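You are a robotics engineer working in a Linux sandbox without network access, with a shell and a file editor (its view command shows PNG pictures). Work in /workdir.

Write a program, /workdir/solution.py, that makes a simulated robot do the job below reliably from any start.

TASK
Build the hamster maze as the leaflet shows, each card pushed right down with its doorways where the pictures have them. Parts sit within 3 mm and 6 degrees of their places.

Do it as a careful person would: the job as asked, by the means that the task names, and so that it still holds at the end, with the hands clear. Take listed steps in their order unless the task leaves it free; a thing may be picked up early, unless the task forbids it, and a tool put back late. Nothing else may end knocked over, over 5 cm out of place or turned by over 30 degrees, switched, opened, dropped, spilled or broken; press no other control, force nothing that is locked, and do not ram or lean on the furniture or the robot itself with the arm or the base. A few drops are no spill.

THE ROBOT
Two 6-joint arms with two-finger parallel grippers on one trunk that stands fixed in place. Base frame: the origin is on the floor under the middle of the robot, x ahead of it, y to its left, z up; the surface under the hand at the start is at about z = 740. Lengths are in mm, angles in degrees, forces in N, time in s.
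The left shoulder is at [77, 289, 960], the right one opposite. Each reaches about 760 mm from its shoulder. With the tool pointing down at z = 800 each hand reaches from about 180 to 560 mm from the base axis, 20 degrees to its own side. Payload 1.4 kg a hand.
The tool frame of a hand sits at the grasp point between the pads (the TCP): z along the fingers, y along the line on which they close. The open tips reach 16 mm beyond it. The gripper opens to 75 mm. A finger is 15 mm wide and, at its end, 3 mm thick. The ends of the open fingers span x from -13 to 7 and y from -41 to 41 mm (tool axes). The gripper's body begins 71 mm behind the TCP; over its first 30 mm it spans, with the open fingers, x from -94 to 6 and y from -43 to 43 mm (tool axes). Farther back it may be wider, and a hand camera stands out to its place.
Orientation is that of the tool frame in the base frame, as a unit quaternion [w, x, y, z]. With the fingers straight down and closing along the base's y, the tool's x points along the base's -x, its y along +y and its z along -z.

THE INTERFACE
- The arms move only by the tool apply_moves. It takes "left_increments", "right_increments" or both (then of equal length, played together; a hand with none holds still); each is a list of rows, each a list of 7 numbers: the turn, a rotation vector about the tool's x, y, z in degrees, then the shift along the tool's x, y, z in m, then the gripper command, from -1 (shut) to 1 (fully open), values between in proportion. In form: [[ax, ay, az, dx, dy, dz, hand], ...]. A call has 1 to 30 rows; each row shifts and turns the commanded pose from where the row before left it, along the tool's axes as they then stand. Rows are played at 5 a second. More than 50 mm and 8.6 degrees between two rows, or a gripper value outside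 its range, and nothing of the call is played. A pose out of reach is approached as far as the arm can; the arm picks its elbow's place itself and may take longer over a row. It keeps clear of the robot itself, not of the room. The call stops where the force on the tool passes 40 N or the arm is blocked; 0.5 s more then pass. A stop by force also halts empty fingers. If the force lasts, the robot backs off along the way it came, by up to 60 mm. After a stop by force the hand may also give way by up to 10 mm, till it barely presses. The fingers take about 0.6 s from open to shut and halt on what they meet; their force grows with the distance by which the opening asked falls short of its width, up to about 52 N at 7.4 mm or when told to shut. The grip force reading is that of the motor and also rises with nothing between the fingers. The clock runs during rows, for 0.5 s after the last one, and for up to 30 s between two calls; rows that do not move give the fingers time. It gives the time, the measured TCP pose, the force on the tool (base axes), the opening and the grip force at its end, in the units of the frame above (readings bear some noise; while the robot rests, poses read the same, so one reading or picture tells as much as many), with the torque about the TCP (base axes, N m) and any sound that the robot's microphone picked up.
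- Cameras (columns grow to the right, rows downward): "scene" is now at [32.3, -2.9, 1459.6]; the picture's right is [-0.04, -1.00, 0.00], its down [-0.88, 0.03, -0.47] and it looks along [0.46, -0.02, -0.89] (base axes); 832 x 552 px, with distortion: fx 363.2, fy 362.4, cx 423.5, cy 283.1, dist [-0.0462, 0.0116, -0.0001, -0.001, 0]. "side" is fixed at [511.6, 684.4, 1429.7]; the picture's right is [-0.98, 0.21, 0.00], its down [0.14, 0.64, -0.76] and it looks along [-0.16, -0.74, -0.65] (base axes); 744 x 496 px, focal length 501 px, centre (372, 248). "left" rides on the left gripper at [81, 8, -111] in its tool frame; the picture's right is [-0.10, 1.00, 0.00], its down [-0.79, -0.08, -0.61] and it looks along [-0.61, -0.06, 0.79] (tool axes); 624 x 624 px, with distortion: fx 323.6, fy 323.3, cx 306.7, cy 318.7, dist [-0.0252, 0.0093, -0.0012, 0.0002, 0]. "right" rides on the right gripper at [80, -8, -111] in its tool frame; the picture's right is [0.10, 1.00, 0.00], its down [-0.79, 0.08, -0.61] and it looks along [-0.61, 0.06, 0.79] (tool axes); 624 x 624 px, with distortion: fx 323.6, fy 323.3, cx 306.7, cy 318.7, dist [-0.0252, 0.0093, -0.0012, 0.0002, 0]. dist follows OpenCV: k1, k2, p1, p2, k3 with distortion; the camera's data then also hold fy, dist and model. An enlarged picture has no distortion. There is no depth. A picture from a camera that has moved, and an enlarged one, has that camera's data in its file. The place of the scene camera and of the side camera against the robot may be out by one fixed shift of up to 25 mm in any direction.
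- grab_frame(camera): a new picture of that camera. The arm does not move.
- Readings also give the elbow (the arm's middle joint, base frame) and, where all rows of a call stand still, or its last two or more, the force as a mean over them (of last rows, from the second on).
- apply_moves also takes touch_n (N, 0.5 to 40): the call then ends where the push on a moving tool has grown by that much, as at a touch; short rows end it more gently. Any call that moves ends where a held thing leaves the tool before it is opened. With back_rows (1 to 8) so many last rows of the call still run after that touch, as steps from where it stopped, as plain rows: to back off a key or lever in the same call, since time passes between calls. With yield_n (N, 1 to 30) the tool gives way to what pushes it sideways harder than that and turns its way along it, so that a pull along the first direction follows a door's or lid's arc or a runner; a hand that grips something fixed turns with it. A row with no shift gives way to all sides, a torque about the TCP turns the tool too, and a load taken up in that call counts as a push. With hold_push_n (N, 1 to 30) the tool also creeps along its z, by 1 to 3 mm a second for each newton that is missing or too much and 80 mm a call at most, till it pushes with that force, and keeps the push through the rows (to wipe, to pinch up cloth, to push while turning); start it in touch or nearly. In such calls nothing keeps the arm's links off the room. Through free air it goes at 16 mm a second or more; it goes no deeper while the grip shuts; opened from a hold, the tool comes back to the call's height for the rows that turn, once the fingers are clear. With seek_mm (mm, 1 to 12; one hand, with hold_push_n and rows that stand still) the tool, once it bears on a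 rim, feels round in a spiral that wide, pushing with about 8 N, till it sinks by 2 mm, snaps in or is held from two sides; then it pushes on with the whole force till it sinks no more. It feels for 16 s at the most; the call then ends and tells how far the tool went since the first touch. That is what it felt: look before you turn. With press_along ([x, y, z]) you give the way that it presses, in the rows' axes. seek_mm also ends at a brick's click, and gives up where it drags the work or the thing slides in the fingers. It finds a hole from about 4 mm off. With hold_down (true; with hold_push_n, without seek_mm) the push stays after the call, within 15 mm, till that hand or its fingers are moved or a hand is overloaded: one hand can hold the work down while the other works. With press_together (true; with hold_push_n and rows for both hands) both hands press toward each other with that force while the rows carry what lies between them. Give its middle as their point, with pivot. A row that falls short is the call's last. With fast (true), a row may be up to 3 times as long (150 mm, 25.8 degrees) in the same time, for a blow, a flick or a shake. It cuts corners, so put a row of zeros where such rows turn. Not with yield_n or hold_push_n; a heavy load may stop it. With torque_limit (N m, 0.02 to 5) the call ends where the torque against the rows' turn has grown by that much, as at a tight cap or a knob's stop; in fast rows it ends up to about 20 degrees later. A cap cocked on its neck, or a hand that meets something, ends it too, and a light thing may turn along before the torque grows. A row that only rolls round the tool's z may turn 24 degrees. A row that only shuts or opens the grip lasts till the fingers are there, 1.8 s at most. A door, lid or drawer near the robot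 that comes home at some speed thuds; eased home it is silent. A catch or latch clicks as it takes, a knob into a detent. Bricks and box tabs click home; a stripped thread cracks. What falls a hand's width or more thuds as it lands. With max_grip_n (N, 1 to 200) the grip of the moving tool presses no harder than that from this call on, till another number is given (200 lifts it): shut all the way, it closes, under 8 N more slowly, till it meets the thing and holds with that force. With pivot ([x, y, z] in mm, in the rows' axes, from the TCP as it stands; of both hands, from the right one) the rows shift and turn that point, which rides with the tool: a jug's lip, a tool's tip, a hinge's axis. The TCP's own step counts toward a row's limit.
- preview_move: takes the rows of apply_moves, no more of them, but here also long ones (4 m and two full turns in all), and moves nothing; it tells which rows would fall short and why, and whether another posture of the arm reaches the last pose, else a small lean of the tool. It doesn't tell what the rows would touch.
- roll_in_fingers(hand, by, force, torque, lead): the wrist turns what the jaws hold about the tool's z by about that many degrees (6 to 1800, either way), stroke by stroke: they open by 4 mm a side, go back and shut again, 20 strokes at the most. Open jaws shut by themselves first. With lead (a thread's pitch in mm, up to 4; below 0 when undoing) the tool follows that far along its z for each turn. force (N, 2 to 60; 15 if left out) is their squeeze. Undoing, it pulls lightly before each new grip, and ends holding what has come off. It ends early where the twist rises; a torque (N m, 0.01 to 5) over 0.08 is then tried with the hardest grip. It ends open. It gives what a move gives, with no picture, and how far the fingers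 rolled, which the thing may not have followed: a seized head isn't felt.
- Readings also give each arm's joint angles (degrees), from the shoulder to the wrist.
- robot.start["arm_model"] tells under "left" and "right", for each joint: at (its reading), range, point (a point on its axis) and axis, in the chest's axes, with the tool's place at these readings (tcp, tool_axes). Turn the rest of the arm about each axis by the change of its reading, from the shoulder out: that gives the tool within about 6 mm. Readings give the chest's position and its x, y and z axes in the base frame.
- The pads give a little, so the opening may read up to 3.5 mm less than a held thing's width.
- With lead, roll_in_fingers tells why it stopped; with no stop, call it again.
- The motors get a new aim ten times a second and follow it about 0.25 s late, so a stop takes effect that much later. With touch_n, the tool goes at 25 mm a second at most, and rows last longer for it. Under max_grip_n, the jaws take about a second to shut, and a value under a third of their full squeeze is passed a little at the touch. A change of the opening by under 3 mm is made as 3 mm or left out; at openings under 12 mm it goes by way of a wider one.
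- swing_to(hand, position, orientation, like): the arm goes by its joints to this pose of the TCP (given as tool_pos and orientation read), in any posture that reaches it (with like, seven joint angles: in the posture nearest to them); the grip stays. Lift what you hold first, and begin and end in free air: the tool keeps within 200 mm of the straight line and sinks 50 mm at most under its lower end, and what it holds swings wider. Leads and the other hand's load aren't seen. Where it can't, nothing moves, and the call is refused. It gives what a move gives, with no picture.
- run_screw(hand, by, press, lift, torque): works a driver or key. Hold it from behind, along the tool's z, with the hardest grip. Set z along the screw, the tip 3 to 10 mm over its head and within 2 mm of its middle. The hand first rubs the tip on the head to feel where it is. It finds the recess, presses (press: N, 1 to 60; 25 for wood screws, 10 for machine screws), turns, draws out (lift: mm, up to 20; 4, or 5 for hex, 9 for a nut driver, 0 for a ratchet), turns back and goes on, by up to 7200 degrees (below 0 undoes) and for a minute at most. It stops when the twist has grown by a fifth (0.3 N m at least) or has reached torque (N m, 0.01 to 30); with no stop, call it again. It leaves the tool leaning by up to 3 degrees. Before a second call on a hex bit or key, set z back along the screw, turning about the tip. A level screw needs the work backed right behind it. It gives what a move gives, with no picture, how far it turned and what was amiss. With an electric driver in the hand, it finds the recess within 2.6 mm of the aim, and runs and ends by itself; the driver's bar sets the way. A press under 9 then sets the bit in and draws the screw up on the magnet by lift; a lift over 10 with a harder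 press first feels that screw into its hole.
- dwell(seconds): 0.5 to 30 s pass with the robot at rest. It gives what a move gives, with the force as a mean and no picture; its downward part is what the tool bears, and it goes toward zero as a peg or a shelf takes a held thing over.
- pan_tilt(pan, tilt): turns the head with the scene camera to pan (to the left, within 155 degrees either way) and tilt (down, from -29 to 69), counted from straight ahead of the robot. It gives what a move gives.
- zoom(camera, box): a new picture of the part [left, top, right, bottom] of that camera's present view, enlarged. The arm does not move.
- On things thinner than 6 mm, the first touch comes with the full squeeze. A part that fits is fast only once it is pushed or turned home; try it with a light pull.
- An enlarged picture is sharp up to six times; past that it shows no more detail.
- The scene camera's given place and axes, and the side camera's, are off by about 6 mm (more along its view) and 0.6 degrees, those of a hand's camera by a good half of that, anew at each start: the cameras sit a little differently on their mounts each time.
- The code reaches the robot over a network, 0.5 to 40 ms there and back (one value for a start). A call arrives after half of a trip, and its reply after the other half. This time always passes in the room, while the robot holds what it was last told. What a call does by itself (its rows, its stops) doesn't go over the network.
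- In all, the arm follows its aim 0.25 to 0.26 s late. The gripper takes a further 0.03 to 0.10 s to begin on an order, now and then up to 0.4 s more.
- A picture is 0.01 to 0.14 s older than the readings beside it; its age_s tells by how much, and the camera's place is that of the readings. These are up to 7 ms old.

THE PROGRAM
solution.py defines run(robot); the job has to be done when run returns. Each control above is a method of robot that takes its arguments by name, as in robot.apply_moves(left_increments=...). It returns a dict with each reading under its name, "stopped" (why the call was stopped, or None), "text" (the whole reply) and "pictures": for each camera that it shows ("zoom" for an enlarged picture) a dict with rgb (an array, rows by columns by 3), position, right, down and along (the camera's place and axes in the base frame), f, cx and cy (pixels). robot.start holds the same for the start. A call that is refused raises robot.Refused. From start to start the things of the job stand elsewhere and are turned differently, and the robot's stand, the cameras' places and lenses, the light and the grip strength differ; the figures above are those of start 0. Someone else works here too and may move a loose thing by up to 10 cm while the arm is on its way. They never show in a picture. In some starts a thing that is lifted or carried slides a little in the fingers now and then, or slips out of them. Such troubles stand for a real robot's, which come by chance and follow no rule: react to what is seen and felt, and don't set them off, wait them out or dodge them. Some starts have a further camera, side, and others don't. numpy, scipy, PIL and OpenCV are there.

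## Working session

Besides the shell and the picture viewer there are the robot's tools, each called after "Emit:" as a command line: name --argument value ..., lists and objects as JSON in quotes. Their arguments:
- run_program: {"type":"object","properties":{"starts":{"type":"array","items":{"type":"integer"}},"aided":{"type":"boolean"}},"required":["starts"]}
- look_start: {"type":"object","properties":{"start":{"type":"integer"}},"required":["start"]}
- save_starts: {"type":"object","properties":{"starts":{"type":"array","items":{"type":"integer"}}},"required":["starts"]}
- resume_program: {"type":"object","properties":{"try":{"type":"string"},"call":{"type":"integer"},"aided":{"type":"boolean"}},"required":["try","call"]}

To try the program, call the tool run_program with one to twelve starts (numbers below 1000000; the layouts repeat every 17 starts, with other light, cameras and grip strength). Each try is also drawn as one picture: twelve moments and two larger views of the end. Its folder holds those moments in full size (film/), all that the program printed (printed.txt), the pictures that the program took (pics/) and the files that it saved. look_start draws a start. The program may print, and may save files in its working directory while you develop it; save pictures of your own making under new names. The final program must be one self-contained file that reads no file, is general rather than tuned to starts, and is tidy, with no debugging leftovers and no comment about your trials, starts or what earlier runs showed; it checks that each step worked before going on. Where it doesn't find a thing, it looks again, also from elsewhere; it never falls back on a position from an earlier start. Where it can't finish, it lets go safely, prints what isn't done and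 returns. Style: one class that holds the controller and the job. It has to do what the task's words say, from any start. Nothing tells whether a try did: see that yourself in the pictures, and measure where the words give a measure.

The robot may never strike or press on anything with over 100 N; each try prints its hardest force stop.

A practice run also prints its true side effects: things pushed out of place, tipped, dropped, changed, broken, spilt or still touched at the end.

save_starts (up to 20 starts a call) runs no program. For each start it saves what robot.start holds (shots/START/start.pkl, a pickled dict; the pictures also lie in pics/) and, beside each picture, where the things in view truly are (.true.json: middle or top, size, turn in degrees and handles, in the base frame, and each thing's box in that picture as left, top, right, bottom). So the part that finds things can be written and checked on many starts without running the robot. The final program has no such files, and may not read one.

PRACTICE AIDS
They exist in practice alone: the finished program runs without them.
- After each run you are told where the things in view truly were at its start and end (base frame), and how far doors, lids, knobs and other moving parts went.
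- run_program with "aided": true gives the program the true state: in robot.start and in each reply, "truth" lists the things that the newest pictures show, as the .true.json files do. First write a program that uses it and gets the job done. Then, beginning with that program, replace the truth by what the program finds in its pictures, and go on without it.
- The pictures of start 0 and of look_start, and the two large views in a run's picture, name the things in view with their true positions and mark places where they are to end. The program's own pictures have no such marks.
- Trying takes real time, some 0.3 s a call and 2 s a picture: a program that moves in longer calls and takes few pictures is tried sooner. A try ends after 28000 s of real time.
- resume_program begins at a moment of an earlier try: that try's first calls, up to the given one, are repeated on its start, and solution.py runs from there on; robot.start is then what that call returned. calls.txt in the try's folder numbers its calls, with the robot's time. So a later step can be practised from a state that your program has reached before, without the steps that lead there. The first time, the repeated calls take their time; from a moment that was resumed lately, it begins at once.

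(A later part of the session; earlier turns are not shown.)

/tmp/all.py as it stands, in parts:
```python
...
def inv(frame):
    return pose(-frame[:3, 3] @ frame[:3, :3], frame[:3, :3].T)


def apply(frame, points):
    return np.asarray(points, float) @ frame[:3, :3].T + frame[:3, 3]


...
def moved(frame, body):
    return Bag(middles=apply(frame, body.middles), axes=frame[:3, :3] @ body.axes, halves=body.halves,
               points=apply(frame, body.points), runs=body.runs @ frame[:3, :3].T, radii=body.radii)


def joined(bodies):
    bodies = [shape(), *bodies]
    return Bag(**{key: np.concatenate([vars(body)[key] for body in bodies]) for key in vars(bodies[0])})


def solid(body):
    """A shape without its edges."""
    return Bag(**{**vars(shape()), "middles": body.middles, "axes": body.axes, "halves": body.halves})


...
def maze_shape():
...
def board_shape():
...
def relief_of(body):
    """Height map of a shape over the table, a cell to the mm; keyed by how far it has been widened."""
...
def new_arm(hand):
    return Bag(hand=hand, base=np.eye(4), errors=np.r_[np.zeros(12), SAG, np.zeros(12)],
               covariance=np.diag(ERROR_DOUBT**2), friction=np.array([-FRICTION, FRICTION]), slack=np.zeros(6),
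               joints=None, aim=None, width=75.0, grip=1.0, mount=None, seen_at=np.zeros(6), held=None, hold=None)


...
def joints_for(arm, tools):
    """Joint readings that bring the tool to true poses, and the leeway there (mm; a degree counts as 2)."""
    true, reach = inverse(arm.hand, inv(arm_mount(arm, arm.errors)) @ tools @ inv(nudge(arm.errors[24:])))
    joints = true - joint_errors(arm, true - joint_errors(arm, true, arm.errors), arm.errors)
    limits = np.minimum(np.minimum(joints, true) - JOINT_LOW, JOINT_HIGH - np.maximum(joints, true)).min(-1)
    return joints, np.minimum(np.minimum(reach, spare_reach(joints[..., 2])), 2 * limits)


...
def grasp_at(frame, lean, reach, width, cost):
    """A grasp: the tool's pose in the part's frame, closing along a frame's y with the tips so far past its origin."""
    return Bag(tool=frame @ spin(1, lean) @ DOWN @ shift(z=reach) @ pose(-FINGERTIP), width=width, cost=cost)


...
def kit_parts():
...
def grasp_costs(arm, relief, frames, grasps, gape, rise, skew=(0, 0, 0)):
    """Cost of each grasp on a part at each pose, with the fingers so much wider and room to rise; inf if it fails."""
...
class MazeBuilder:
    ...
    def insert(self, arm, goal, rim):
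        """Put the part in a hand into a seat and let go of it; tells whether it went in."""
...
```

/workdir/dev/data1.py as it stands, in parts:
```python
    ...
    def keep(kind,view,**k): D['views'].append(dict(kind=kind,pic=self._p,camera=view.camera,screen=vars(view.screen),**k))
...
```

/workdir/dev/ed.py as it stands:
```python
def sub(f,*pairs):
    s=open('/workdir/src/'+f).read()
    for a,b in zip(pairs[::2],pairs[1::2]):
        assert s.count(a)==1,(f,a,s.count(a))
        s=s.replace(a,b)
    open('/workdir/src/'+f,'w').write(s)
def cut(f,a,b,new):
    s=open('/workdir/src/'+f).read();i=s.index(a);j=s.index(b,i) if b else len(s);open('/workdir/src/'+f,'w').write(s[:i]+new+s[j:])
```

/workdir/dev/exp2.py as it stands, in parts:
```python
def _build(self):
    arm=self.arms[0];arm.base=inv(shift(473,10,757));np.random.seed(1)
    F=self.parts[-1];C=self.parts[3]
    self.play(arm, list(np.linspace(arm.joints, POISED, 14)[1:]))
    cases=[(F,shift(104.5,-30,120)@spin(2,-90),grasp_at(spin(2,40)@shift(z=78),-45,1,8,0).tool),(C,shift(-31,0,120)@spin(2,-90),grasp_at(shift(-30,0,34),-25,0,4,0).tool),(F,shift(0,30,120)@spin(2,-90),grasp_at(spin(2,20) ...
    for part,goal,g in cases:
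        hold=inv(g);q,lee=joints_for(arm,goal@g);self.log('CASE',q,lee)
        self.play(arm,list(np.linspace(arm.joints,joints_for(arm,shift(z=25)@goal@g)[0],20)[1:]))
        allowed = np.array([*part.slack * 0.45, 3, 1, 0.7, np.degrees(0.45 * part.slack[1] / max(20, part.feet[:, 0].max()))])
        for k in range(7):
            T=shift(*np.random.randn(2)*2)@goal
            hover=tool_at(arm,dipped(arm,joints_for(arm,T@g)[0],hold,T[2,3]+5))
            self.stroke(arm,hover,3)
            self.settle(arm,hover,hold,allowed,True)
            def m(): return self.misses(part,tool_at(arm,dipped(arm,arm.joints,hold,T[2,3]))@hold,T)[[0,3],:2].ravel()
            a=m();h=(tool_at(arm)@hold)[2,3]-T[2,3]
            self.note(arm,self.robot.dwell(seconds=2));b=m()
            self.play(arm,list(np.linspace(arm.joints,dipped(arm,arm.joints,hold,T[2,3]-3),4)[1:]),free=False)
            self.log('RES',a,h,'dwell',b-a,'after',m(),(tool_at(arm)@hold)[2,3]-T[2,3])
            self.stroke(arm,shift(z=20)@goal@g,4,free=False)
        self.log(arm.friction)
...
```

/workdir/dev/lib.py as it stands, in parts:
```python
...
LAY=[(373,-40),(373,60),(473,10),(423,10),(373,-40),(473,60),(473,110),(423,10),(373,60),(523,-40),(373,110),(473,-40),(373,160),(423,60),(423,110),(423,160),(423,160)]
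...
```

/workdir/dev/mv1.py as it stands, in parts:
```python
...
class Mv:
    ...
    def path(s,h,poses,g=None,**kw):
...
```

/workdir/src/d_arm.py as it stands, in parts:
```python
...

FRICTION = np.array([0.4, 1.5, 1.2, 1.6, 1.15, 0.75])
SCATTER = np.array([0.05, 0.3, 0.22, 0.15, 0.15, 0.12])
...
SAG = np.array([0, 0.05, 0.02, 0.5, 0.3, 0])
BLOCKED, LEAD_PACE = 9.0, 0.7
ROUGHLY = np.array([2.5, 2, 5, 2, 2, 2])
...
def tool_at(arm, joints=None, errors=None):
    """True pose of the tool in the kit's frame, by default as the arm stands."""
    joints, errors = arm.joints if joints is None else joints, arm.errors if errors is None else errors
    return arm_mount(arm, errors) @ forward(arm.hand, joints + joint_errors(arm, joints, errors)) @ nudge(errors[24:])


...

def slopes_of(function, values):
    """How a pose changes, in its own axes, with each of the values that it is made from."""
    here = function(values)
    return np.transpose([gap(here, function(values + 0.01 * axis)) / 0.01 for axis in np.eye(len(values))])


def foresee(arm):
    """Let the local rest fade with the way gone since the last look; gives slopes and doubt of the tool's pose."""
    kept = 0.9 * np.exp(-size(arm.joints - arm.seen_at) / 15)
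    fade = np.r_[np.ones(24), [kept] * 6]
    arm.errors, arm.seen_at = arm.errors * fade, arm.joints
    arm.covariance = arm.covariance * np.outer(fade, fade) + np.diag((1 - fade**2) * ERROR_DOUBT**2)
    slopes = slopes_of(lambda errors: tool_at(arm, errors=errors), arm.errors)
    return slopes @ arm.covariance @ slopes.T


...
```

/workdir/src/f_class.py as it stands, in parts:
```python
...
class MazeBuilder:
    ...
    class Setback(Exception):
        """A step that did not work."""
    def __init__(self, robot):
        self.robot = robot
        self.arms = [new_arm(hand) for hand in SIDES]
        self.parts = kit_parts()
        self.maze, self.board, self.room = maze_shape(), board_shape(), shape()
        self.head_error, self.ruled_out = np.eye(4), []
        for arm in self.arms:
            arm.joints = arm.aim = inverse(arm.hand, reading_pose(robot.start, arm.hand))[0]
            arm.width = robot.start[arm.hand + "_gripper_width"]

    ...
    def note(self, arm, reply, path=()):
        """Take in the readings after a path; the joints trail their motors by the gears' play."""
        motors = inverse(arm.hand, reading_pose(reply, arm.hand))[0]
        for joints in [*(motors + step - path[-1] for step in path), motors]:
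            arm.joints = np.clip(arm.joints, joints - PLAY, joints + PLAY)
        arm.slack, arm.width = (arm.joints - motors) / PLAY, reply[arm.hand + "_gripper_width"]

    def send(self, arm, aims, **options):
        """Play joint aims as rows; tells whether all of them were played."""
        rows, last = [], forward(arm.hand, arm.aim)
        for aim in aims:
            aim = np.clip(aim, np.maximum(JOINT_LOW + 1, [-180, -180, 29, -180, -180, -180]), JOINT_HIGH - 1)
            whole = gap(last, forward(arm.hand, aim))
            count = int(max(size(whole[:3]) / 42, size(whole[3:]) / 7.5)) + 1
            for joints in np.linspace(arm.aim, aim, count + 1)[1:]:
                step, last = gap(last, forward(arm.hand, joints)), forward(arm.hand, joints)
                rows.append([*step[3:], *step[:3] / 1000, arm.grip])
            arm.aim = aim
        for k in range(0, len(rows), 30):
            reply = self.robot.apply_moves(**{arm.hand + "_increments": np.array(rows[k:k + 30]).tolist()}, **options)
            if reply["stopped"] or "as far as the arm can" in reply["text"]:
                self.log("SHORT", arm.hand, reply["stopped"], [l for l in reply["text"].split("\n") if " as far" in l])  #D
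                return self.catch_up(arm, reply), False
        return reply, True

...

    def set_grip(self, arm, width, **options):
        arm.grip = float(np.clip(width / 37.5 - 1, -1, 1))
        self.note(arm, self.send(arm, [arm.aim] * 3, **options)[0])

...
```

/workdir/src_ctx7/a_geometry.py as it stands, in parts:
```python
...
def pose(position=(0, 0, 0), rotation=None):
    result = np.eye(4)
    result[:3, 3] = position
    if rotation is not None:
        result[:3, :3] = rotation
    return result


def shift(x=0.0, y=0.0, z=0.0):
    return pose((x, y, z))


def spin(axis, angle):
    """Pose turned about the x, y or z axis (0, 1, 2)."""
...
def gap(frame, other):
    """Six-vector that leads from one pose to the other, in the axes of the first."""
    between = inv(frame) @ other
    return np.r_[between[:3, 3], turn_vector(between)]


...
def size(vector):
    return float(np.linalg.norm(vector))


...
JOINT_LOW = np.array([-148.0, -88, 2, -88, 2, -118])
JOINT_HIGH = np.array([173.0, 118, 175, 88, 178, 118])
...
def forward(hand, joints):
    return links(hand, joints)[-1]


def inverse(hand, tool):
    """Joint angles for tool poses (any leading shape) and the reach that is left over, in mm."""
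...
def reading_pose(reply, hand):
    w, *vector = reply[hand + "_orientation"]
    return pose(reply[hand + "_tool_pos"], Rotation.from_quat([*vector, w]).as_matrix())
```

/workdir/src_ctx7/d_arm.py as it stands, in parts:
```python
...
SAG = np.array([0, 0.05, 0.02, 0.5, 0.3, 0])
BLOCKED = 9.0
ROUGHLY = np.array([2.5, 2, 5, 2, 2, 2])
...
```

View /tmp/a.png

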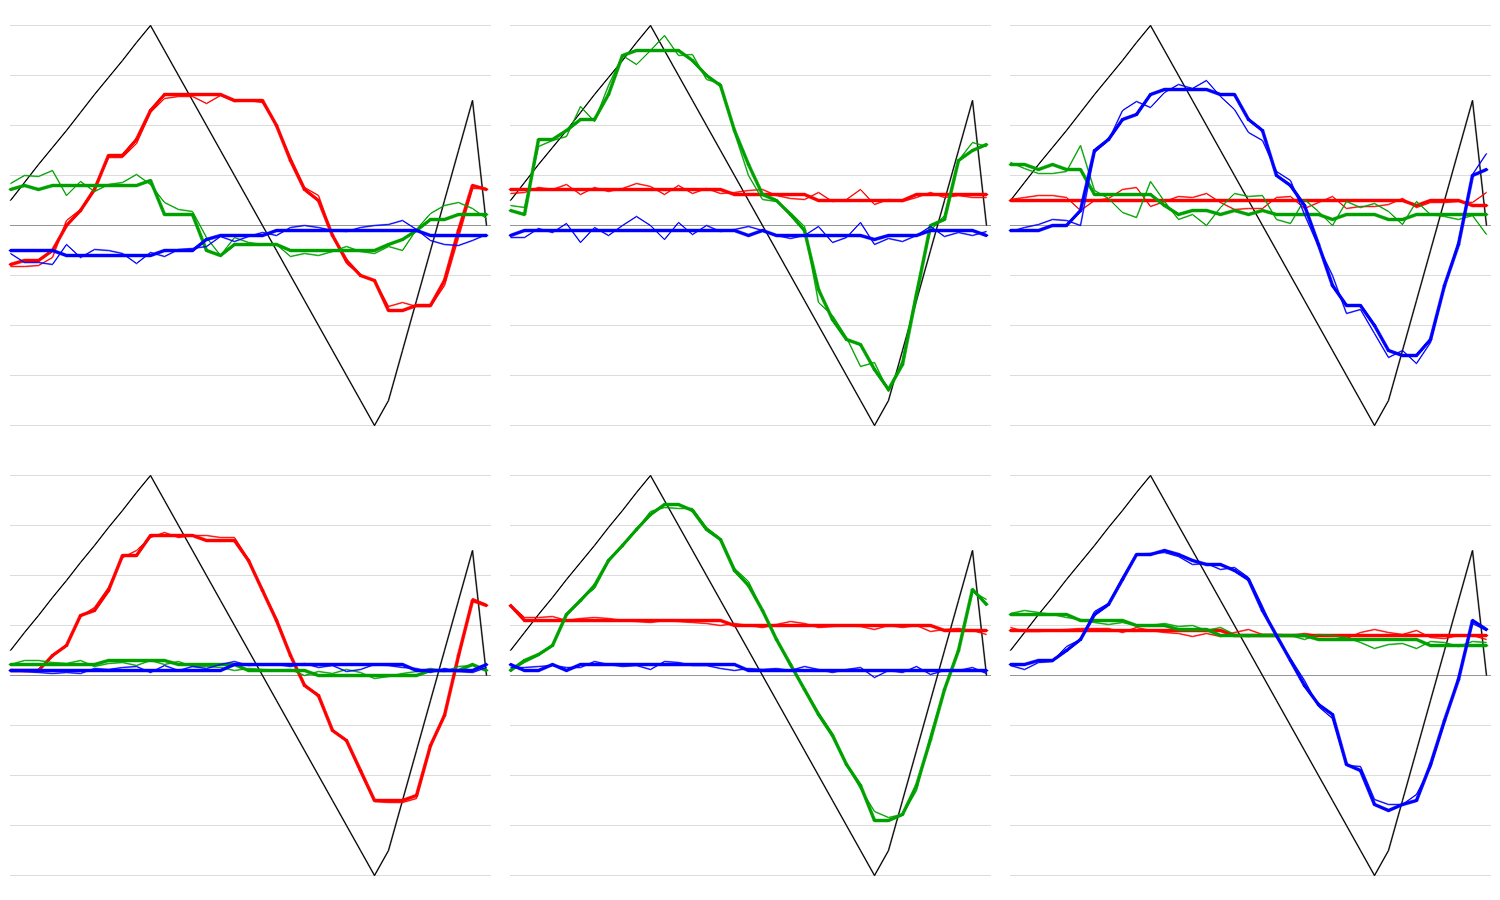

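```bash
cd /workdir; cat > dev/t47.py <<'E'
exec(open('/workdir/dev/lib.py').read())
for r in ('024','026'):
  E=pickle.load(open('/workdir/runs/%s_start2/exp.pkl'%r,'rb'))
  G=np.array([gap(forward('left',np.delete(e['r']['left_joint angles'],2)),reading_pose(e['r'],'left')) for e in E]);print(G.mean(0),G.std(0))
  P=np.array([e['r']['right_tool_pos'] for e in E]);print(P.std(0),np.array([e['r']['right_joint angles'] for e in E]).std(0),np.array([gap(reading_pose(E[0]['r'],'right'),reading_pose(e['r'],'right')) for e in E]).std(0))
E
python3 dev/t47.py; python3 - <<'E'
exec(open('/workdir/dev/ed.py').read())
sub('a_geometry.py','''    return pose(reply[hand + "_tool_pos"], Rotation.from_quat([*vector, w]).as_matrix())
''','''    return pose(reply[hand + "_tool_pos"], Rotation.from_quat([*vector, w]).as_matrix())


def slopes_of(function, values):
    """How a pose changes, in its own axes, with each of the values that it is made from."""
    here = function(values)
    return np.transpose([gap(here, function(values + 0.01 * axis)) / 0.01 for axis in np.eye(len(values))])


def reading_joints(reply, hand):
    """The joint angles as they are read, made finer by the reading of the tool's pose."""
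    joints, trust = np.delete(reply[hand + "_joint angles"], 2), np.repeat([0.22, 0.4], 3)
    slopes = slopes_of(lambda values: forward(hand, values), joints) * trust[:, None]
    miss = gap(forward(hand, joints), reading_pose(reply, hand)) * trust
    return joints + np.linalg.solve(slopes.T @ slopes + np.eye(6), slopes.T @ miss)
''')
cut('d_arm.py','def slopes_of(','def foresee','')
sub('f_class.py','arm.joints = arm.aim = inverse(arm.hand, reading_pose(robot.start, arm.hand))[0]','arm.joints = arm.aim = reading_joints(robot.start, arm.hand)',
'motors = inverse(arm.hand, reading_pose(reply, arm.hand))[0]','motors = reading_joints(reply, arm.hand)')
cut('f_class.py','    def send(','    def set_grip','''    def swing(self, arm, aim):
        """Set the joints' aim outright, which sheds the drift of the rows; gives the reply, or None if refused."""
        tool = forward(arm.hand, aim)
        try:
            reply = self.robot.swing_to(hand=arm.hand, position=tool[:3, 3].tolist(), like=np.insert(aim, 2, 0).tolist(),
                                        orientation=np.roll(Rotation.from_matrix(tool[:3, :3]).as_quat(), 1).tolist())
        except self.robot.Refused as refusal:  #D
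            self.log("REFUSED", refusal)  #D
            return None  #D
        except self.robot.Refused:
            return None
        arm.aim = aim
        return reply

    def send(self, arm, aims, **options):
        """Play joint aims as rows, or a single one as a swing; gives the reply and whether all were played."""
        aims = np.clip(aims, np.maximum(JOINT_LOW + 1, [-180, -180, 29, -180, -180, -180]), JOINT_HIGH - 1)
        reply = self.swing(arm, aims[0]) if len(aims) == 1 else None
        if reply and not reply["stopped"]:
            return reply, True
        rows, last = [], forward(arm.hand, arm.aim)
        for aim in aims:
            whole = gap(last, forward(arm.hand, aim))
            count = int(max(size(whole[:3]) / 42, size(whole[3:]) / 7.5)) + 1
            for joints in np.linspace(arm.aim, aim, count + 1)[1:]:
                step, last = gap(last, forward(arm.hand, joints)), forward(arm.hand, joints)
                rows.append([*step[3:], *step[:3] / 1000, arm.grip])
            arm.aim = aim
        for k in range(0, len(rows), 30):
            if not (reply and reply["stopped"]):
                reply = self.robot.apply_moves(**{arm.hand + "_increments": np.array(rows[k:k + 30]).tolist()}, **options)
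            if reply["stopped"] or "as far as the arm can" in reply["text"]:
                self.log("SHORT", arm.hand, reply["stopped"], [l for l in reply["text"].split("\\n") if " as far" in l])  #D
                arm.aim = reading_joints(reply, arm.hand)
                return self.swing(arm, arm.aim) or reply, False
        return reply, True

    def play(self, arm, path, free=True, insist=0.0):
        """Follow a path of joint angles, with each aim leading by its joint's friction.

        In free air the friction is learnt anew; insist is how much more of its lead a joint that lags may keep.
        """
        start = last = arm.joints
        lag = np.clip(arm.aim - start, arm.friction[0] - insist, arm.friction[1] + insist)
        low, high, aims = np.minimum(arm.friction[0], lag), np.maximum(arm.friction[1], lag), []
        lag = np.where((np.array(path) == start).all(0), 0, lag)
        for joints in path:
            lag, last = np.clip(lag + (8 if len(path) > 1 else 80) * (joints - last), low, high), joints
            aims.append(joints + lag)
        reply, whole = self.send(arm, aims)
        self.note(arm, reply, path)
        self.trace(arm, path, start, free, reply)  #D
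        if arm.held and arm.width < arm.held_width - 2:
            raise self.Setback("the " + arm.held.name + " has slipped out of the fingers")
        whole = whole and not (free and tool_at(arm)[2, 3] > tool_at(arm, path[-1])[2, 3] + BLOCKED)
        if free and whole:
            run = path[-1] - [start, *path][-min(3, len(path)) - 1]
            for row, sign in enumerate((-1, 1)):
                went = (sign * run > (0.3 if len(path) > 1 else 0.02)) & ((sign * (arm.joints - start) > 0.25) | (len(path) == 1))
                found = sign * np.clip(sign * (arm.aim - arm.joints), 0.3 * FRICTION, 2 * FRICTION)
                arm.friction[row] += 0.35 * went * (found - arm.friction[row])
        return whole

''')
sub('d_arm.py','BLOCKED, LEAD_PACE = 9.0, 0.7','BLOCKED = 9.0','FRICTION = np.array([0.4, 1.5, 1.2, 1.6, 1.15, 0.75])','FRICTION = np.array([0.4, 1.5, 1.0, 1.45, 1.15, 0.8])')
E
sed -i 's/shift(0,30,120)@spin(2,-90),grasp_at(spin(2,20)@shift(z=70),-15/shift(-30,100,20)@spin(2,-90),grasp_at(spin(2,20)@shift(z=170),-25/; s/self.play(arm,list(np.linspace(arm.joints,dipped(arm,arm.joints,hold,T\[2,3\]-3),4)\[1:\]),free=False)/self.play(arm,[dipped(arm,arm.joints,hold,T[2,3]-3)],free=False)/; s/self.note(arm,self.robot.dwell(seconds=2));b=m()/b=a/; s/range(7)/range(10)/' dev/exp2.py
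python3 - <<'E'
s=open('/workdir/dev/exp2.py').read()
s=s.replace("(F,shift(-30,100,20)@spin(2,-90),grasp_at(spin(2,20)@shift(z=170),-25,1,8,0).tool)","(F,shift(-60,100,100)@spin(2,-90),grasp_at(spin(2,50)@shift(z=70),-15,1,8,0).tool)").replace("'dwell',b-a,","").replace("self.log('CASE',q,lee)","self.log('CASE',q,lee);assert lee>15")
open('/workdir/dev/exp2.py','w').write(s)
E
python3 dev/mk.py dev/exp2.py
```

```text
[ 0.02  0.03 -0.02 -0.01  0.   -0.01] [0.27 0.26 0.24 0.06 0.06 0.05]
[0.05 0.   0.  ] [0.   0.   0.   0.   0.   0.   0.04] [0.05 0.   0.   0.   0.   0.  ]
[0.04 0.   0.   0.   0.   0.01] [0.26 0.25 0.24 0.06 0.06 0.06]
[0.05 0.01 0.  ] [0.   0.   0.   0.   0.   0.   0.04] [0.05 0.01 0.   0.   0.   0.  ]
1805 lines
```

Emit:
run_program --starts '[2,9]'

```text
start 2: the program ran to its end; ended at 197 s after 154 calls; force stops 0; side effects: none; picture: runs/027_start2/film.png
truly, at the start (base frame, mm): striped hurdle middle [315.0, 241.0, 762.0], turned 17.0 degrees; striped hurdle middle [541.0, 393.0, 766.0], turned -129.0 degrees; purple treat cup middle [481.0, 395.0, 768.0], turned 69.0 degrees; blue maze card middle [488.0, 200.0, 785.0], turned 0.0 degrees; yellow maze card middle [488.0, 262.0, 785.0], turned 0.0 degrees; pink maze card middle [508.0, -222.0, 785.0], turned 0.0 degrees; white maze card middle [508.0, -274.0, 785.0], turned 0.0 degrees; orange maze card middle [508.0, -170.0, 785.0], turned 0.0 degrees; green start gate middle [548.0, -335.0, 795.0], turned -90.0 degrees; red goal gate middle [473.0, -335.0, 795.0], turned -90.0 degrees; black maze flag middle [573.0, 337.0, 814.0], turned -90.0 degrees; maze base middle [473.0, 10.0, 788.0], turned -90.0 degrees; hamster maze kit board middle [473.0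, 10.0, 758.0], turned -90.0 degrees
truly, at the end (base frame, mm): striped hurdle middle [315.0, 241.0, 762.0], turned 17.0 degrees; striped hurdle middle [541.0, 393.0, 766.0], turned -129.0 degrees; purple treat cup middle [481.0, 395.0, 768.0], turned 69.0 degrees; blue maze card middle [488.0, 200.0, 785.0], turned 0.0 degrees; yellow maze card middle [488.0, 262.0, 785.0], turned 0.0 degrees; pink maze card middle [508.0, -222.0, 785.0], turned 0.0 degrees; white maze card middle [508.0, -274.0, 785.0], turned 0.0 degrees; orange maze card middle [508.0, -170.0, 785.0], turned 0.0 degrees; green start gate middle [548.0, -335.0, 795.0], turned -90.0 degrees; red goal gate middle [473.0, -335.0, 795.0], turned -90.0 degrees; black maze flag middle [573.0, 337.0, 814.0], turned -90.0 degrees; maze base middle [473.0, 10.0, 788.0], turned -90.0 degrees; hamster maze kit board middle [473.0, 10.0, 758.0], turned -90.0 degrees; hamster maze leaflet middle [759.0, 111.0, 873.0], turned -87.0 degrees
real 146 cpu 3 {'apply_moves': 89, 'swing_to': 54}

start 9: the program ran to its end; ended at 195 s after 156 calls; force stops 0; side effects: none; picture: runs/027_start9/film.png
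truly, at the start (base frame, mm): striped hurdle middle [461.0, 237.0, 766.0], turned 175.0 degrees; striped hurdle middle [646.0, 127.0, 766.0], turned 180.0 degrees; purple treat cup middle [495.0, 374.0, 751.0], turned 180.0 degrees; blue maze card middle [538.0, 150.0, 785.0], turned 0.0 degrees; yellow maze card middle [538.0, 212.0, 785.0], turned 0.0 degrees; pink maze card middle [558.0, -272.0, 785.0], turned 0.0 degrees; white maze card middle [558.0, -324.0, 785.0], turned 0.0 degrees; orange maze card middle [558.0, -220.0, 785.0], turned 0.0 degrees; green start gate middle [598.0, -385.0, 795.0], turned -90.0 degrees; red goal gate middle [523.0, -385.0, 795.0], turned -90.0 degrees; black maze flag middle [623.0, 287.0, 814.0], turned -90.0 degrees
truly, at the end (base frame, mm): striped hurdle middle [461.0, 237.0, 766.0], turned 175.0 degrees; striped hurdle middle [646.0, 127.0, 766.0], turned 180.0 degrees; purple treat cup middle [495.0, 374.0, 751.0], turned 180.0 degrees; blue maze card middle [538.0, 150.0, 785.0], turned 0.0 degrees; yellow maze card middle [538.0, 212.0, 785.0], turned 0.0 degrees; pink maze card middle [558.0, -272.0, 785.0], turned 0.0 degrees; white maze card middle [558.0, -324.0, 785.0], turned 0.0 degrees; orange maze card middle [558.0, -220.0, 785.0], turned 0.0 degrees; green start gate middle [598.0, -385.0, 795.0], turned -90.0 degrees; red goal gate middle [523.0, -385.0, 795.0], turned -90.0 degrees; black maze flag middle [623.0, 287.0, 814.0], turned -90.0 degrees; maze base middle [523.0, -40.0, 788.0], turned -90.0 degrees; hamster maze kit board middle [523.0, -40.0, 758.0], turned -90.0 degrees
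real 143 cpu 3 {'apply_moves': 85, 'swing_to': 56}
```

```bash
cd /workdir; for s in 2 9; do ./L $s | awk '$2=="settle"{printf "%s ",$3;next}{$1="";print}' | cut -c1-175; done
```

```text
 CASE [28.39 47.8 47.47 40.53 74.87 -15.65] 22.16
4.52 5.11 2.98 2.73 2.3 2.3  RES [0.73 1.04 0.73 1.04] 4.83 after [0.82 1.19 0.82 1.19] -0.38
4.61 3.23 4.28 3.09 1.09  RES [0.35 0.53 0.35 0.53] 5.98 after [0.7 1.11 0.7 1.11] -3.34
2.69 2.15 0.87  RES [0. 0.35 0. 0.35] 6.69 after [-0.28 -0.2 -0.28 -0.2] -6.71
1.15  RES [0.47 -0.33 0.47 -0.33] 2.69 after [0.33 -0.59 0.33 -0.59] 0.42
1.31 0.99  RES [-0.14 -0.5 -0.14 -0.5] 3.12 after [-0.35 -0.9 -0.35 -0.9] -2.08
2.99 1.54 2.2 2.36 3.49 2.84  RES [0.02 0.37 0.02 0.37] 6.85 after [-0.22 -0.08 -0.22 -0.08] -1.34
0.92  RES [-0.32 -0.4 -0.32 -0.4] 6.31 after [-0.13 -0.06 -0.13 -0.06] -3.15
1.86 3.59 0.92  RES [-0.26 -0.53 -0.26 -0.53] 5.8 after [-0.39 -0.77 -0.39 -0.77] -3.21
2.33 1.87 1.63 2.27 1.06  RES [-0.14 -0.4 -0.14 -0.4] 7.53 after [-0.19 -0.5 -0.19 -0.5] -4.32
0.93 0.4  RES [0.21 0.03 0.21 0.03] 4.54 after [0.03 -0.3 0.03 -0.3] -5.52
 [[-0.54 -2.57 -1.46 -2.14 -1.19 -1.1]
 1.89 1.27 1.8 1.15 0.95]]
 CASE [30.36 35.06 69.77 61.1 68.56 -57.13] 53.43
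3.5 0.96  RES [0.09 0.23 0.1 -0.21] 2.32 after [-0.88 -1.45 -0.88 -1.89] -6.09
3.7 1.44 1.42 1.02  RES [0.06 0.36 0.05 0.98] 5.89 after [-0.08 0.12 -0.09 0.74] -7.98
2.78 2.5 1.62 1.3 0.6  RES [0.23 0.17 0.23 0.26] 4.9 after [0.06 -0.11 0.06 -0.03] -7.42
2.93 3.42 4.37 1.72 1.85 1.58  RES [0. -0.35 0.01 -0.69] 3.25 after [0.39 0.31 0.4 -0.03] -6.55
2.23 0.59  RES [0.07 -0.14 0.07 -0.03] 6.6 after [0.07 -0.14 0.07 -0.03] -3.49
2.03 1.61 0.95  RES [-0.13 0.31 -0.13 0.1] 7.36 after [-0.31 0.01 -0.3 -0.2] -1.56
2.57 3.33 1.02  RES [0.2 0.48 0.19 0.91] 4.37 after [0.11 0.33 0.1 0.76] -2.21
2.42 1.08  RES [0.01 -0.66 0. -0.4] 2.29 after [0.01 -0.66 0. -0.4] -1.98
2.17 0.98  RES [0.24 -0.29 0.25 -0.98] 4.67 after [0.36 -0.08 0.37 -0.78] -3.06
2.72 2.27 1.59 1.59 0.33  RES [-0.13 0.04 -0.13 -0.14] 4.9 after [0.07 0.38 0.07 0.21] -5.95
 [[-0.72 -2.4 -1.46 -1.68 -1.3 -1.17]
 1.71 0.89 1.62 1.15 0.99]]
 CASE [28.19 23.46 83.38 57.7 86.96 -11.42] 60.19
0.94  RES [-0.1 -0.5 -0.1 -0.5] 6.56 after [0.17 -0.01 0.17 -0.01] -7.04
1.25 0.9  RES [0.14 0.34 0.14 0.34] 3.43 after [0.22 0.44 0.22 0.44] -4.25
1.07  RES [0.53 0.41 0.53 0.41] 6.07 after [0.57 0.48 0.57 0.48] -5.28
2.03 0.82  RES [0.15 0.49 0.15 0.49] 4.27 after [0.23 0.4 0.23 0.4] -5.7
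2.17 1.09  RES [0.41 0.58 0.41 0.58] 4.67 after [0.59 0.94 0.59 0.94] -5.27
2.15 1.69 1.32  RES [0.35 0.73 0.35 0.73] 3.61 after [0.1 0.28 0.1 0.28] -3.29
2.66 0.35  RES [0.2 -0.01 0.2 -0.01] 4.83 after [-0.05 -0.47 -0.05 -0.47] -6.13
0.9  RES [-0.01 0.12 -0.01 0.12] 7.62 after [-0.06 0.02 -0.06 0.02] -7.91
2.87 0.97  RES [0.52 -0.1 0.52 -0.1] 3.43 after [0.47 -0.18 0.47 -0.18] -3.61
4.01 2.14 0.53  RES [0.18 0.01 0.18 0.01] 3.67 after [0.04 -0.24 0.04 -0.24] -3.42
 [[-0.76 -2.22 -1.46 -1.57 -1.3 -1.21]
 1.49 0.87 1.71 1.16 1.09]]
 CASE [28.39 47.8 47.47 40.53 74.87 -15.65] 22.16
6.63 2.53 1.82 3.0 2.47 2.87  RES [0.16 0.68 0.16 0.68] 1.65 after [0.29 0.61 0.29 0.61] -1.29
1.57 1.59 1.05  RES [0.37 0.36 0.37 0.36] 3.03 after [0.31 0.27 0.31 0.27] 2.2
1.0  RES [0.1 -0.44 0.1 -0.44] 6.79 after [0.36 0.03 0.36 0.03] -3.17
3.15 1.5 1.15  RES [0.43 0.47 0.43 0.47] 3.35 after [0.15 -0. 0.15 -0.] -2.48
2.53 4.56 3.84 5.29 3.96 4.33  RES [0.34 0.67 0.34 0.67] 6.77 after [0.2 0.41 0.2 0.41] 4.25
1.66 2.83 3.41 5.44  RES [2.64 4.62 2.64 4.62] 18.02 after [2.19 3.8 2.19 3.8] 3.48
1.35 1.41 0.27  RES [-0.12 -0.03 -0.12 -0.03] 4.53 after [-0.47 -0.67 -0.47 -0.67] 0.77
0.83  RES [0.01 0.55 0.01 0.55] 5.15 after [0.7 1.82 0.7 1.82] 3.37
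1.52 3.06 1.88 0.97  RES [0.22 0.01 0.22 0.01] 7.66 after [0.01 -0.41 0.01 -0.41] 2.97
3.19 7.61 2.01 1.82 1.27  RES [-0.56 -0.54 -0.56 -0.54] 6.49 after [-1.87 -2.98 -1.87 -2.98] 0.55
 [[-0.67 -2.7 -0.85 -1.87 -1.26 -1.02]
 1.47 0.89 1.56 1.15 0.99]]
 CASE [30.36 35.06 69.77 61.1 68.56 -57.13] 53.43
4.68 2.23 2.4 0.66  RES [-0.27 -0.19 -0.27 0.01] 5.58 after [-0.98 -1.18 -0.98 -1.34] -2.49
1.92 0.7  RES [-0.05 -0.1 -0.06 0.2] 3.1 after [-0.24 -0.66 -0.25 -0.01] -2.88
1.62 1.74 1.66 1.28  RES [0.47 0.57 0.47 0.03] 6.69 after [0.05 -0.14 0.05 -0.69] -4.98
1.56 1.32  RES [0.13 0.74 0.12 1.26] 3.44 after [0.06 0.62 0.05 1.15] -1.72
1.16  RES [-0.35 -0.7 -0.37 0.08] 6.79 after [-0.23 -0.5 -0.25 0.28] -4.6
0.98  RES [-0.16 0.83 -0.15 0.44] 6.51 after [0.08 1.23 0.09 0.85] -3.69
0.95  RES [0.3 -0.34 0.29 0.54] 6.25 after [0.64 0.23 0.62 1.11] -4.11
1.76 1.08  RES [-0.35 0.13 -0.35 0.35] 3.01 after [-0.26 0.29 -0.26 0.5] -2.81
1.19 0.96  RES [-0.15 0.6 -0.15 0.65] 3.54 after [-0.25 0.43 -0.25 0.48] -2.52
1.62 0.68  RES [-0.26 0.25 -0.26 0.13] 5.55 after [-0.33 0.12 -0.33 -0.] -6.97
 [[-0.72 -2.62 -0.85 -1.67 -1.22 -0.96]
 1.58 1.36 1.59 1.15 0.96]]
 CASE [28.19 23.46 83.38 57.7 86.96 -11.42] 60.19
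0.97  RES [0.49 0.01 0.49 0.01] 6.63 after [0.57 0.14 0.57 0.14] -6.59
2.28 1.4 0.81  RES [-0.31 -0.3 -0.31 -0.3] 5.95 after [-0.78 -1.19 -0.78 -1.19] -5.49
1.06  RES [0.54 0.02 0.54 0.02] 6.94 after [0.63 0.22 0.63 0.22] -3.06
2.07 0.8  RES [0.37 0.29 0.37 0.29] 5.94 after [0.37 0.3 0.37 0.3] -4.7
1.18 1.73 1.3 1.57 0.83  RES [0.49 0.1 0.49 0.1] 5.34 after [0.48 0.08 0.48 0.08] -5.91
2.17 1.56 1.44 3.58 2.39 2.04  RES [-0.56 -1.1 -0.56 -1.1] 3.4 after [-0.84 -1.62 -0.84 -1.62] -4.43
2.0 1.85 1.48 1.58 1.49 0.48  RES [-0.07 0.08 -0.07 0.08] 3.72 after [0.03 0.26 0.03 0.26] -4.68
1.28  RES [-0.24 -0.65 -0.24 -0.65] 7.32 after [-0.12 -0.42 -0.12 -0.42] -5.89
2.24 1.75 0.53  RES [-0.09 -0.13 -0.09 -0.13] 4.88 after [-0.25 -0.42 -0.25 -0.42] -3.88
2.12 1.12 0.89  RES [0.37 0.3 0.37 0.3] 4.76 after [0.32 0.2 0.32 0.2] -5.13
 [[-0.74 -2.4 -0.85 -1.15 -1.22 -0.96]
 1.62 0.75 1.35 1.27 0.85]]
```

```bash
cd /workdir; cat > dev/t48.py <<'E'
exec(open('/workdir/dev/lib.py').read())
pen=np.array([(r,0,z) for r in np.arange(4,40,1.) for z in np.arange(86,112.1,1) if abs(z-99)<=13*(40-r)/36])
def margin(tool):
    p=apply(inv(tool),pen);p=p[np.abs(p[:,1])>2.8]
    if not len(p): return 9
    back=np.interp(p[:,2],[-45,-36,-24,-12,0,8,15,30],[-70,-48,-38.6,-27.9,-17.7,-10.3,-4,9.5])
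    return np.maximum(np.maximum((back-p[:,0])*.75,p[:,2]-15),p[:,0]-7).min()
P=kit_parts();F=P[-1]
for p in P[3:10]: p.pose=p.goal
G=[];
for yaw in range(0,360,5):
  for z in (58,62,66,70,78,86):
    for lean in range(-65,41,5):
      for dx in (0,2):
        g=grasp_at(spin(2,yaw)@shift(z=z),lean,1,8,0);g.tool=g.tool@shift(dx);g.k=(yaw,z,lean,dx);g.m=margin(g.tool)
        if g.m>-1:G.append(g)
print(len(G))
relief=relief_of(solid(joined([maze_shape(),board_shape()]+[moved(p.pose,p.shape) for p in P[3:10]])))
for L in (9,11,2,5,6,3,7,0,16):
    arm=new_arm('left');arm.base=inv(shift(*LAY[L],757))
    c=grasp_costs(arm,relief,F.goal,G,2,36)+grasp_costs(arm,relief,F.home,G,8,30)
    lee=joints_for(arm,shift(z=36)@F.goal@np.array([g.tool for g in G]))[1];M=np.array([g.m for g in G])
    print(L,*['m>%g: %s c%.1f lee%.0f'%(m,G[k].k,c[k],lee[k]) for m in(0,1,2,3,5) for k in [np.where(M>m,c,np.inf).argmin()] if np.isfinite(c[k]) and M[k]>m],sep=' | ')
E
python3 dev/t48.py
```

```text
6346
9 | m>0: (60, 66, -50, 2) c11.7 lee16 | m>1: (60, 66, -50, 2) c11.7 lee16 | m>2: (60, 66, -50, 2) c11.7 lee16 | m>3: (50, 66, -50, 2) c11.9 lee15 | m>5: (40, 70, -55, 2) c12.6 lee26
11 | m>0: (55, 66, -45, 2) c8.5 lee36 | m>1: (55, 66, -45, 2) c8.5 lee36 | m>2: (40, 66, -45, 2) c8.8 lee31 | m>3: (30, 66, -45, 2) c9.5 lee22 | m>5: (30, 66, -50, 2) c10.3 lee41
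2 | m>0: (40, 66, -40, 2) c7.2 lee34 | m>1: (30, 66, -40, 2) c8.0 lee25 | m>2: (40, 66, -45, 2) c8.3 lee55 | m>3: (30, 66, -45, 2) c8.8 lee44 | m>5: (25, 66, -45, 2) c9.3 lee36
5 | m>0: (40, 66, -40, 2) c7.0 lee54 | m>1: (55, 66, -45, 2) c8.0 lee85 | m>2: (40, 66, -45, 2) c8.3 lee74 | m>3: (30, 66, -45, 2) c9.1 lee61 | m>5: (30, 66, -50, 2) c10.5 lee79
6 | m>0: (40, 66, -40, 2) c7.7 lee70 | m>1: (55, 66, -45, 2) c8.0 lee103 | m>2: (40, 66, -45, 2) c8.8 lee89 | m>3: (50, 66, -50, 2) c9.7 lee120 | m>5: (40, 70, -55, 2) c11.8 lee121
3 | m>0: (25, 78, -35, 2) c5.6 lee39 | m>1: (25, 86, -35, 2) c5.7 lee36 | m>2: (20, 78, -35, 2) c6.0 lee33 | m>3: (20, 86, -35, 2) c6.1 lee30 | m>5: (15, 86, -35, 2) c6.8 lee24
7 | m>0: (25, 78, -35, 2) c5.6 lee39 | m>1: (25, 86, -35, 2) c5.7 lee36 | m>2: (20, 78, -35, 2) c6.0 lee33 | m>3: (20, 86, -35, 2) c6.1 lee30 | m>5: (15, 86, -35, 2) c6.8 lee24
0 | m>0: (15, 70, -30, 2) c4.5 lee28 | m>1: (15, 78, -30, 2) c4.7 lee25 | m>2: (10, 66, -30, 2) c4.8 lee24 | m>3: (10, 66, -30, 2) c4.8 lee24 | m>5: (10, 66, -30, 2) c4.8 lee24
16 | m>0: (40, 66, -40, 2) c6.9 lee127 | m>1: (55, 66, -45, 2) c7.9 lee135 | m>2: (40, 66, -45, 2) c8.5 lee126 | m>3: (50, 66, -50, 2) c9.6 lee126 | m>5: (175, 62, -10, 0) c11.0 lee7
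```

```bash
cd /workdir; sed -i 's/for dx in (0,2)/for dx in (0,)/; s/for z in (58,62,66,70,78,86)/for z in (62,66,70,74,78,86)/; s/for m in(0,1,2,3,5)/for m in(1,2,3,4,5)/' dev/t48.py; python3 dev/t48.py
```

```text
3156
9 | m>1: (55, 66, -50, 0) c12.0 lee14 | m>2: (40, 70, -55, 0) c12.7 lee25 | m>3: (40, 70, -55, 0) c12.7 lee25 | m>4: (40, 66, -55, 0) c13.1 lee26 | m>5: (40, 70, -60, 0) c18.5 lee42
11 | m>1: (40, 66, -45, 0) c8.9 lee29 | m>2: (30, 66, -45, 0) c9.6 lee20 | m>3: (35, 66, -50, 0) c10.1 lee45 | m>4: (30, 66, -50, 0) c10.3 lee39 | m>5: (25, 66, -50, 0) c10.7 lee32
2 | m>1: (40, 66, -45, 0) c8.3 lee53 | m>2: (30, 66, -45, 0) c8.8 lee42 | m>3: (25, 66, -45, 0) c9.3 lee35 | m>4: (30, 66, -50, 0) c10.1 lee61 | m>5: (20, 66, -45, 0) c10.4 lee27
5 | m>1: (40, 66, -45, 0) c8.3 lee73 | m>2: (30, 66, -45, 0) c9.2 lee60 | m>3: (35, 66, -50, 0) c10.1 lee85 | m>4: (30, 66, -50, 0) c10.5 lee78 | m>5: (25, 66, -50, 0) c12.1 lee68
6 | m>1: (40, 66, -45, 0) c8.9 lee88 | m>2: (40, 66, -50, 0) c10.2 lee107 | m>3: (35, 66, -50, 0) c11.2 lee99 | m>4: (40, 66, -55, 0) c12.3 lee121 | m>5: (40, 70, -60, 0) c18.2 lee117
3 | m>1: (20, 86, -35, 0) c6.2 lee29 | m>2: (15, 70, -35, 0) c6.4 lee28 | m>3: (15, 78, -35, 0) c6.6 lee25 | m>4: (10, 66, -35, 0) c7.1 lee22 | m>5: (10, 66, -35, 0) c7.1 lee22
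7 | m>1: (20, 86, -35, 0) c6.2 lee29 | m>2: (15, 70, -35, 0) c6.4 lee28 | m>3: (15, 78, -35, 0) c6.6 lee25 | m>4: (10, 66, -35, 0) c7.1 lee22 | m>5: (10, 66, -35, 0) c7.1 lee22
0 | m>1: (10, 66, -30, 0) c4.9 lee23 | m>2: (10, 66, -30, 0) c4.9 lee23 | m>3: (10, 66, -30, 0) c4.9 lee23 | m>4: (10, 66, -30, 0) c4.9 lee23 | m>5: (10, 70, -30, 0) c5.0 lee21
16 | m>1: (40, 66, -45, 0) c8.5 lee126 | m>2: (170, 62, -10, 0) c9.9 lee9 | m>3: (35, 66, -50, 0) c10.9 lee112 | m>4: (175, 62, -10, 0) c11.0 lee7 | m>5: (175, 62, -10, 0) c11.0 lee7
```

```bash
cd /workdir; for s in 1 2 5 6; do d=$(ls -d runs/021*_start$s); echo == $s; sed 's/array//g; s/np.float64//g; s/  */ /g; s/\[ /[/g; s/ \]/]/g' $d/log.txt | grep "inspect\|pressed\|SETBACK" | cut -c1-150 ; done;  sed 's/array//g; s/np.float64//g; s/  */ /g; s/\[ /[/g; s/ \]/]/g' runs/021_start1/log.txt | awk '$1>405 && $1<430' | cut -c1-150
```

```text
== 1
 64 inspect left 0.92 226 [-1.16 0.54 -0.33 0.3 0.16 0.01] [0.12 0.14 0.34 0.18 0.2 0.1]
 103 inspect left 0.91 230 [-0.48 0.43 -0.22 0.04 0.08 0.11] [0.11 0.18 0.24 0.2 0.14 0.12]
 207 inspect left 0.91 144 [0.85 0.07 0.25 0.07 -0.02 0.03] [0.22 0.18 0.47 0.29 0.36 0.16]
 273 inspect left 0.88 148 [-0.02 0.14 0.11 0.19 0.19 0.04] [0.18 0.21 0.51 0.25 0.37 0.16]
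 317 inspect right 0.86 110 [-0.41 0.1 0.13 0.26 0.03 0.] [0.25 0.38 0.51 0.5 0.26 0.19]
 376 inspect left 0.97 33 [-0.4 0.03 0.84 -0.13 0. -0.02] [0.55 0.31 1.87 0.49 1.03 0.19]
 389 pressed -0.15
 392 inspect left 0.95 42 [-0.46 0.41 3.52 0.41 -0.3 -0.] [0.57 0.26 1.79 0.21 1.06 0.19]
 418 SETBACK the right hand has met something on its way down
 426 SETBACK the right hand has met something on its way down
 466 inspect right 0.91 29 [-0.08 0.02 -0.36 -0.1 -0.28 -0.] [0.59 0.31 2.09 0.48 1.14 0.19]
 483 pressed 1.51
 485 pressed 1.6
 487 pressed 1.38
 490 inspect right 0.86 25 [0.44 0.01 -0.4 -0.07 -0.32 0.] [0.42 0.39 0.35 0.59 0.65 0.2]
 590 inspect left 0.99 59 [0.36 1.53 -0.44 0.38 0.14 -0.81] [0.14 1.44 1. 1.79 0.32 2.73]
== 2
 59 inspect left 0.94 202 [-1.18 -0.02 -0.2 -0.14 -0. 0.01] [0.1 0.16 0.24 0.36 0.12 0.11]
 103 inspect left 0.93 196 [-1.08 0.41 -0.06 0.01 -0.02 0.03] [0.11 0.19 0.18 0.43 0.1 0.14]
 152 inspect left 0.83 134 [-0.55 0.29 -0.11 0.3 -0.01 -0.01] [0.18 0.23 0.34 0.3 0.23 0.17]
 193 inspect right 0.77 114 [-0.95 0.08 0.12 0.11 0.06 0.02] [0.24 0.36 0.26 0.37 0.15 0.19]
 228 inspect right 0.88 113 [-0.56 0.12 0.4 0.32 0.15 0.] [0.22 0.33 0.41 0.49 0.24 0.19]
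 272 inspect left 0.94 49 [-0.17 0.21 1.2 0.34 0.37 0.] [0.34 0.32 0.76 0.23 0.68 0.19]
 282 pressed -0.49
 285 inspect left 1.0 40 [0.07 0.05 0.71 0.05 0.2 0.] [0.3 0.36 0.52 0.56 0.59 0.2]
 339 inspect right 0.7 19 [0.01 -0. -0.13 -0.02 -0.06 0.] [0.4 0.4 0.34 0.59 0.68 0.2]
 382 inspect right 0.79 46 [0.44 0.35 4.38 -0.02 1.38 0.68] [0.18 1.78 0.59 1.97 0.38 4.36]
 444 inspect right 0.83 47 [0.53 0.38 0.48 -0.11 1.22 1.09] [0.18 1.81 0.59 1.97 0.38 4.4]
== 5
 59 inspect left 0.95 238 [-0.66 0.34 -0.27 0.2 -0.01 0.02] [0.1 0.15 0.2 0.17 0.13 0.11]
 98 inspect left 0.95 209 [0.19 0.41 -0.11 -0.01 -0.05 -0.02] [0.1 0.17 0.16 0.39 0.09 0.12]
 151 inspect left 0.9 133 [0.11 -0.22 -0.14 -0.09 -0.06 -0.] [0.22 0.18 0.53 0.34 0.36 0.15]
 196 inspect left 0.91 132 [0.4 0.07 0.56 0.2 -0.72 0.13] [0.41 0.11 0.69 0.18 0.9 0.12]
 208 pressed 0.94
 211 inspect left 0.9 130 [0.4 0.04 0.48 0.19 -0.64 0.11] [0.42 0.1 0.7 0.17 0.96 0.12]
 253 inspect left 0.9 104 [0.63 0.01 0.49 0.09 -0.01 -0.06] [0.42 0.15 0.73 0.32 0.96 0.14]
 318 inspect left 0.88 44 [-0. 0.19 0.2 0.28 -0.06 -0.01] [0.43 0.3 0.77 0.22 0.79 0.19]
 359 inspect right 1.0 21 [-0.12 -0.01 10.26 -0.04 -0.29 -0.] [0.36 0.4 0.26 0.6 1.03 0.2]
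 370 pressed 5.25
 372 pressed 5.22
 374 pressed 4.88
 378 inspect right 0.67 20 [0.1 0. 0.63 -0.04 -0.37 -0.] [0.43 0.39 0.31 0.59 0.73 0.2]
 394 pressed 5.61
 396 pressed -6.02
 400 inspect right 0.68 19 [-0.12 -0. 0.28 -0.04 -0.08 -0.] [0.43 0.4 0.29 0.6 0.71 0.2]
 507 inspect left 0.84 49 [1. 0.4 0.61 -0.07 1.36 1.95] [0.15 1.79 0.67 1.97 0.38 4.29]
== 6
 75 inspect left 0.93 235 [-1.36 -0.12 -0.41 0.17 0.18 0.02] [0.12 0.13 0.32 0.15 0.18 0.08]
 111 inspect left 0.95 241 [0.12 0.07 -0.22 -0.15 0.09 -0.08] [0.1 0.14 0.2 0.18 0.12 0.1]
 152 inspect left 0.89 145 [0.01 0.08 0.14 -0.02 -0.07 -0.03] [0.24 0.18 0.47 0.25 0.35 0.16]
 209 inspect left 0.89 148 [0.43 0.26 -0.1 0.27 0.01 0.] [0.18 0.2 0.53 0.25 0.36 0.15]
 269 inspect left 0.92 126 [0.49 -0.04 0.32 0.15 -0.37 0.01] [0.39 0.11 0.7 0.19 0.97 0.13]
 278 pressed 0.04
 281 inspect left 0.89 124 [0.54 -0.13 0.28 0.2 -0.27 -0.01] [0.4 0.11 0.67 0.19 0.93 0.14]
 334 inspect left 0.94 49 [-0.43 0.24 1.12 0.36 -0.16 -0.02] [0.34 0.31 0.75 0.22 0.69 0.19]
 343 pressed -1.18
 346 inspect left 1.0 40 [-0.5 0.04 0.69 0.07 0.02 -0.01] [0.3 0.36 0.52 0.56 0.61 0.2]
 412 inspect left 0.93 28 [-0.3 0.02 -0.27 -0.06 0.01 -0.] [0.36 0.39 0.33 0.58 0.52 0.2]
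 451 inspect left 0.83 52 [0.47 0.08 1.2 0.11 0. -0.25] [0.14 1.61 1.13 1.86 0.36 2.68]
 406 at grasp [0.59 0.69 0.14 -0.04 -0.37 0.22]
 407 width 3.0
 408 look right 0.8 893 [0.02 -1.36 0.63 -0.08 -0.25 -0.1] [0.08 0.08 0.14 0.03]
 408 gripped 0.82 48 [-0.15 -0.13 0.01 0.06 -0. 0.19] [0.83 0.02 0.6 -0.29 -0.96 -0.06]
 410 look right 0.84 1079 [-0.33 -0.13 -1. 0.26 0.1 -0.07] [0.16 0.09 0.13 0.03]
 410 held 0.83 57 [-0. 0.08 -0. 0.08 -0. -0.07] slid 0.85 58 [0.66 0.51 -2.69] 4.72 
 410 TRUE held minus est [-0.54 0.21 -1.24] tilt 0 est 0.26
 410 PLACE 2.5 [98.5 -93. 6.] [0. 0. 1.] True
 410 route 2 0 70
 413 look right 0.64 783 [0.9 0.79 -0.98 0.03 0.29 -0.12] [0.19 0.14 0.21 0.03]
 416 overview 0.85 [-0.14 0.19 0.68 -0.14 0.11 -0.05]
 417 side view scene 0.85 477 [0.17 0.18 0.24 -0.01 0.17 -0.08] [0.24 0.09 0.31]
 417 closely 0.81 112 [-0.55 0.12 -1.05 0.29 -0.46 0.3] slid 0.8 113 [-0.55 -1.19 -0.46] 0.34 
 417 TRUE held minus est [1.87 0.41 -1.51] tilt 1 est 0.92
 418 SETBACK the right hand has met something on its way down
 418 PLACE 2.5 [98.5 -93. 6.] [0. 0. 1.] True
 418 route 1 0 2
 420 look right 0.68 541 [-0.14 0.3 -0.21 -0.16 0.26 -0.02] [0.25 0.17 0.27 0.04]
 423 overview 0.85 [-0.14 0.13 0.69 -0.11 0.09 -0.03]
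 424 side view scene 0.85 474 [0.13 0.31 0.3 -0.05 0.17 -0.11] [0.23 0.09 0.31]
 424 closely 0.81 116 [1.93 0.01 1.6 -0.08 -0.13 -0.11] slid 0.81 118 [1.98 1.93 -0.17] 0.92 
 424 TRUE held minus est [0.57 0.28 0.15] tilt 0 est 0.2
 426 SETBACK the right hand has met something on its way down
 426 PLACE 2.6 [98.5 -93. 6.] [0. 0. 1.] True
 426 route 1 0 1
 428 look right 0.67 538 [0.25 0.49 0.18 0.03 0.07 -0.12] [0.24 0.18 0.25 0.04]
```

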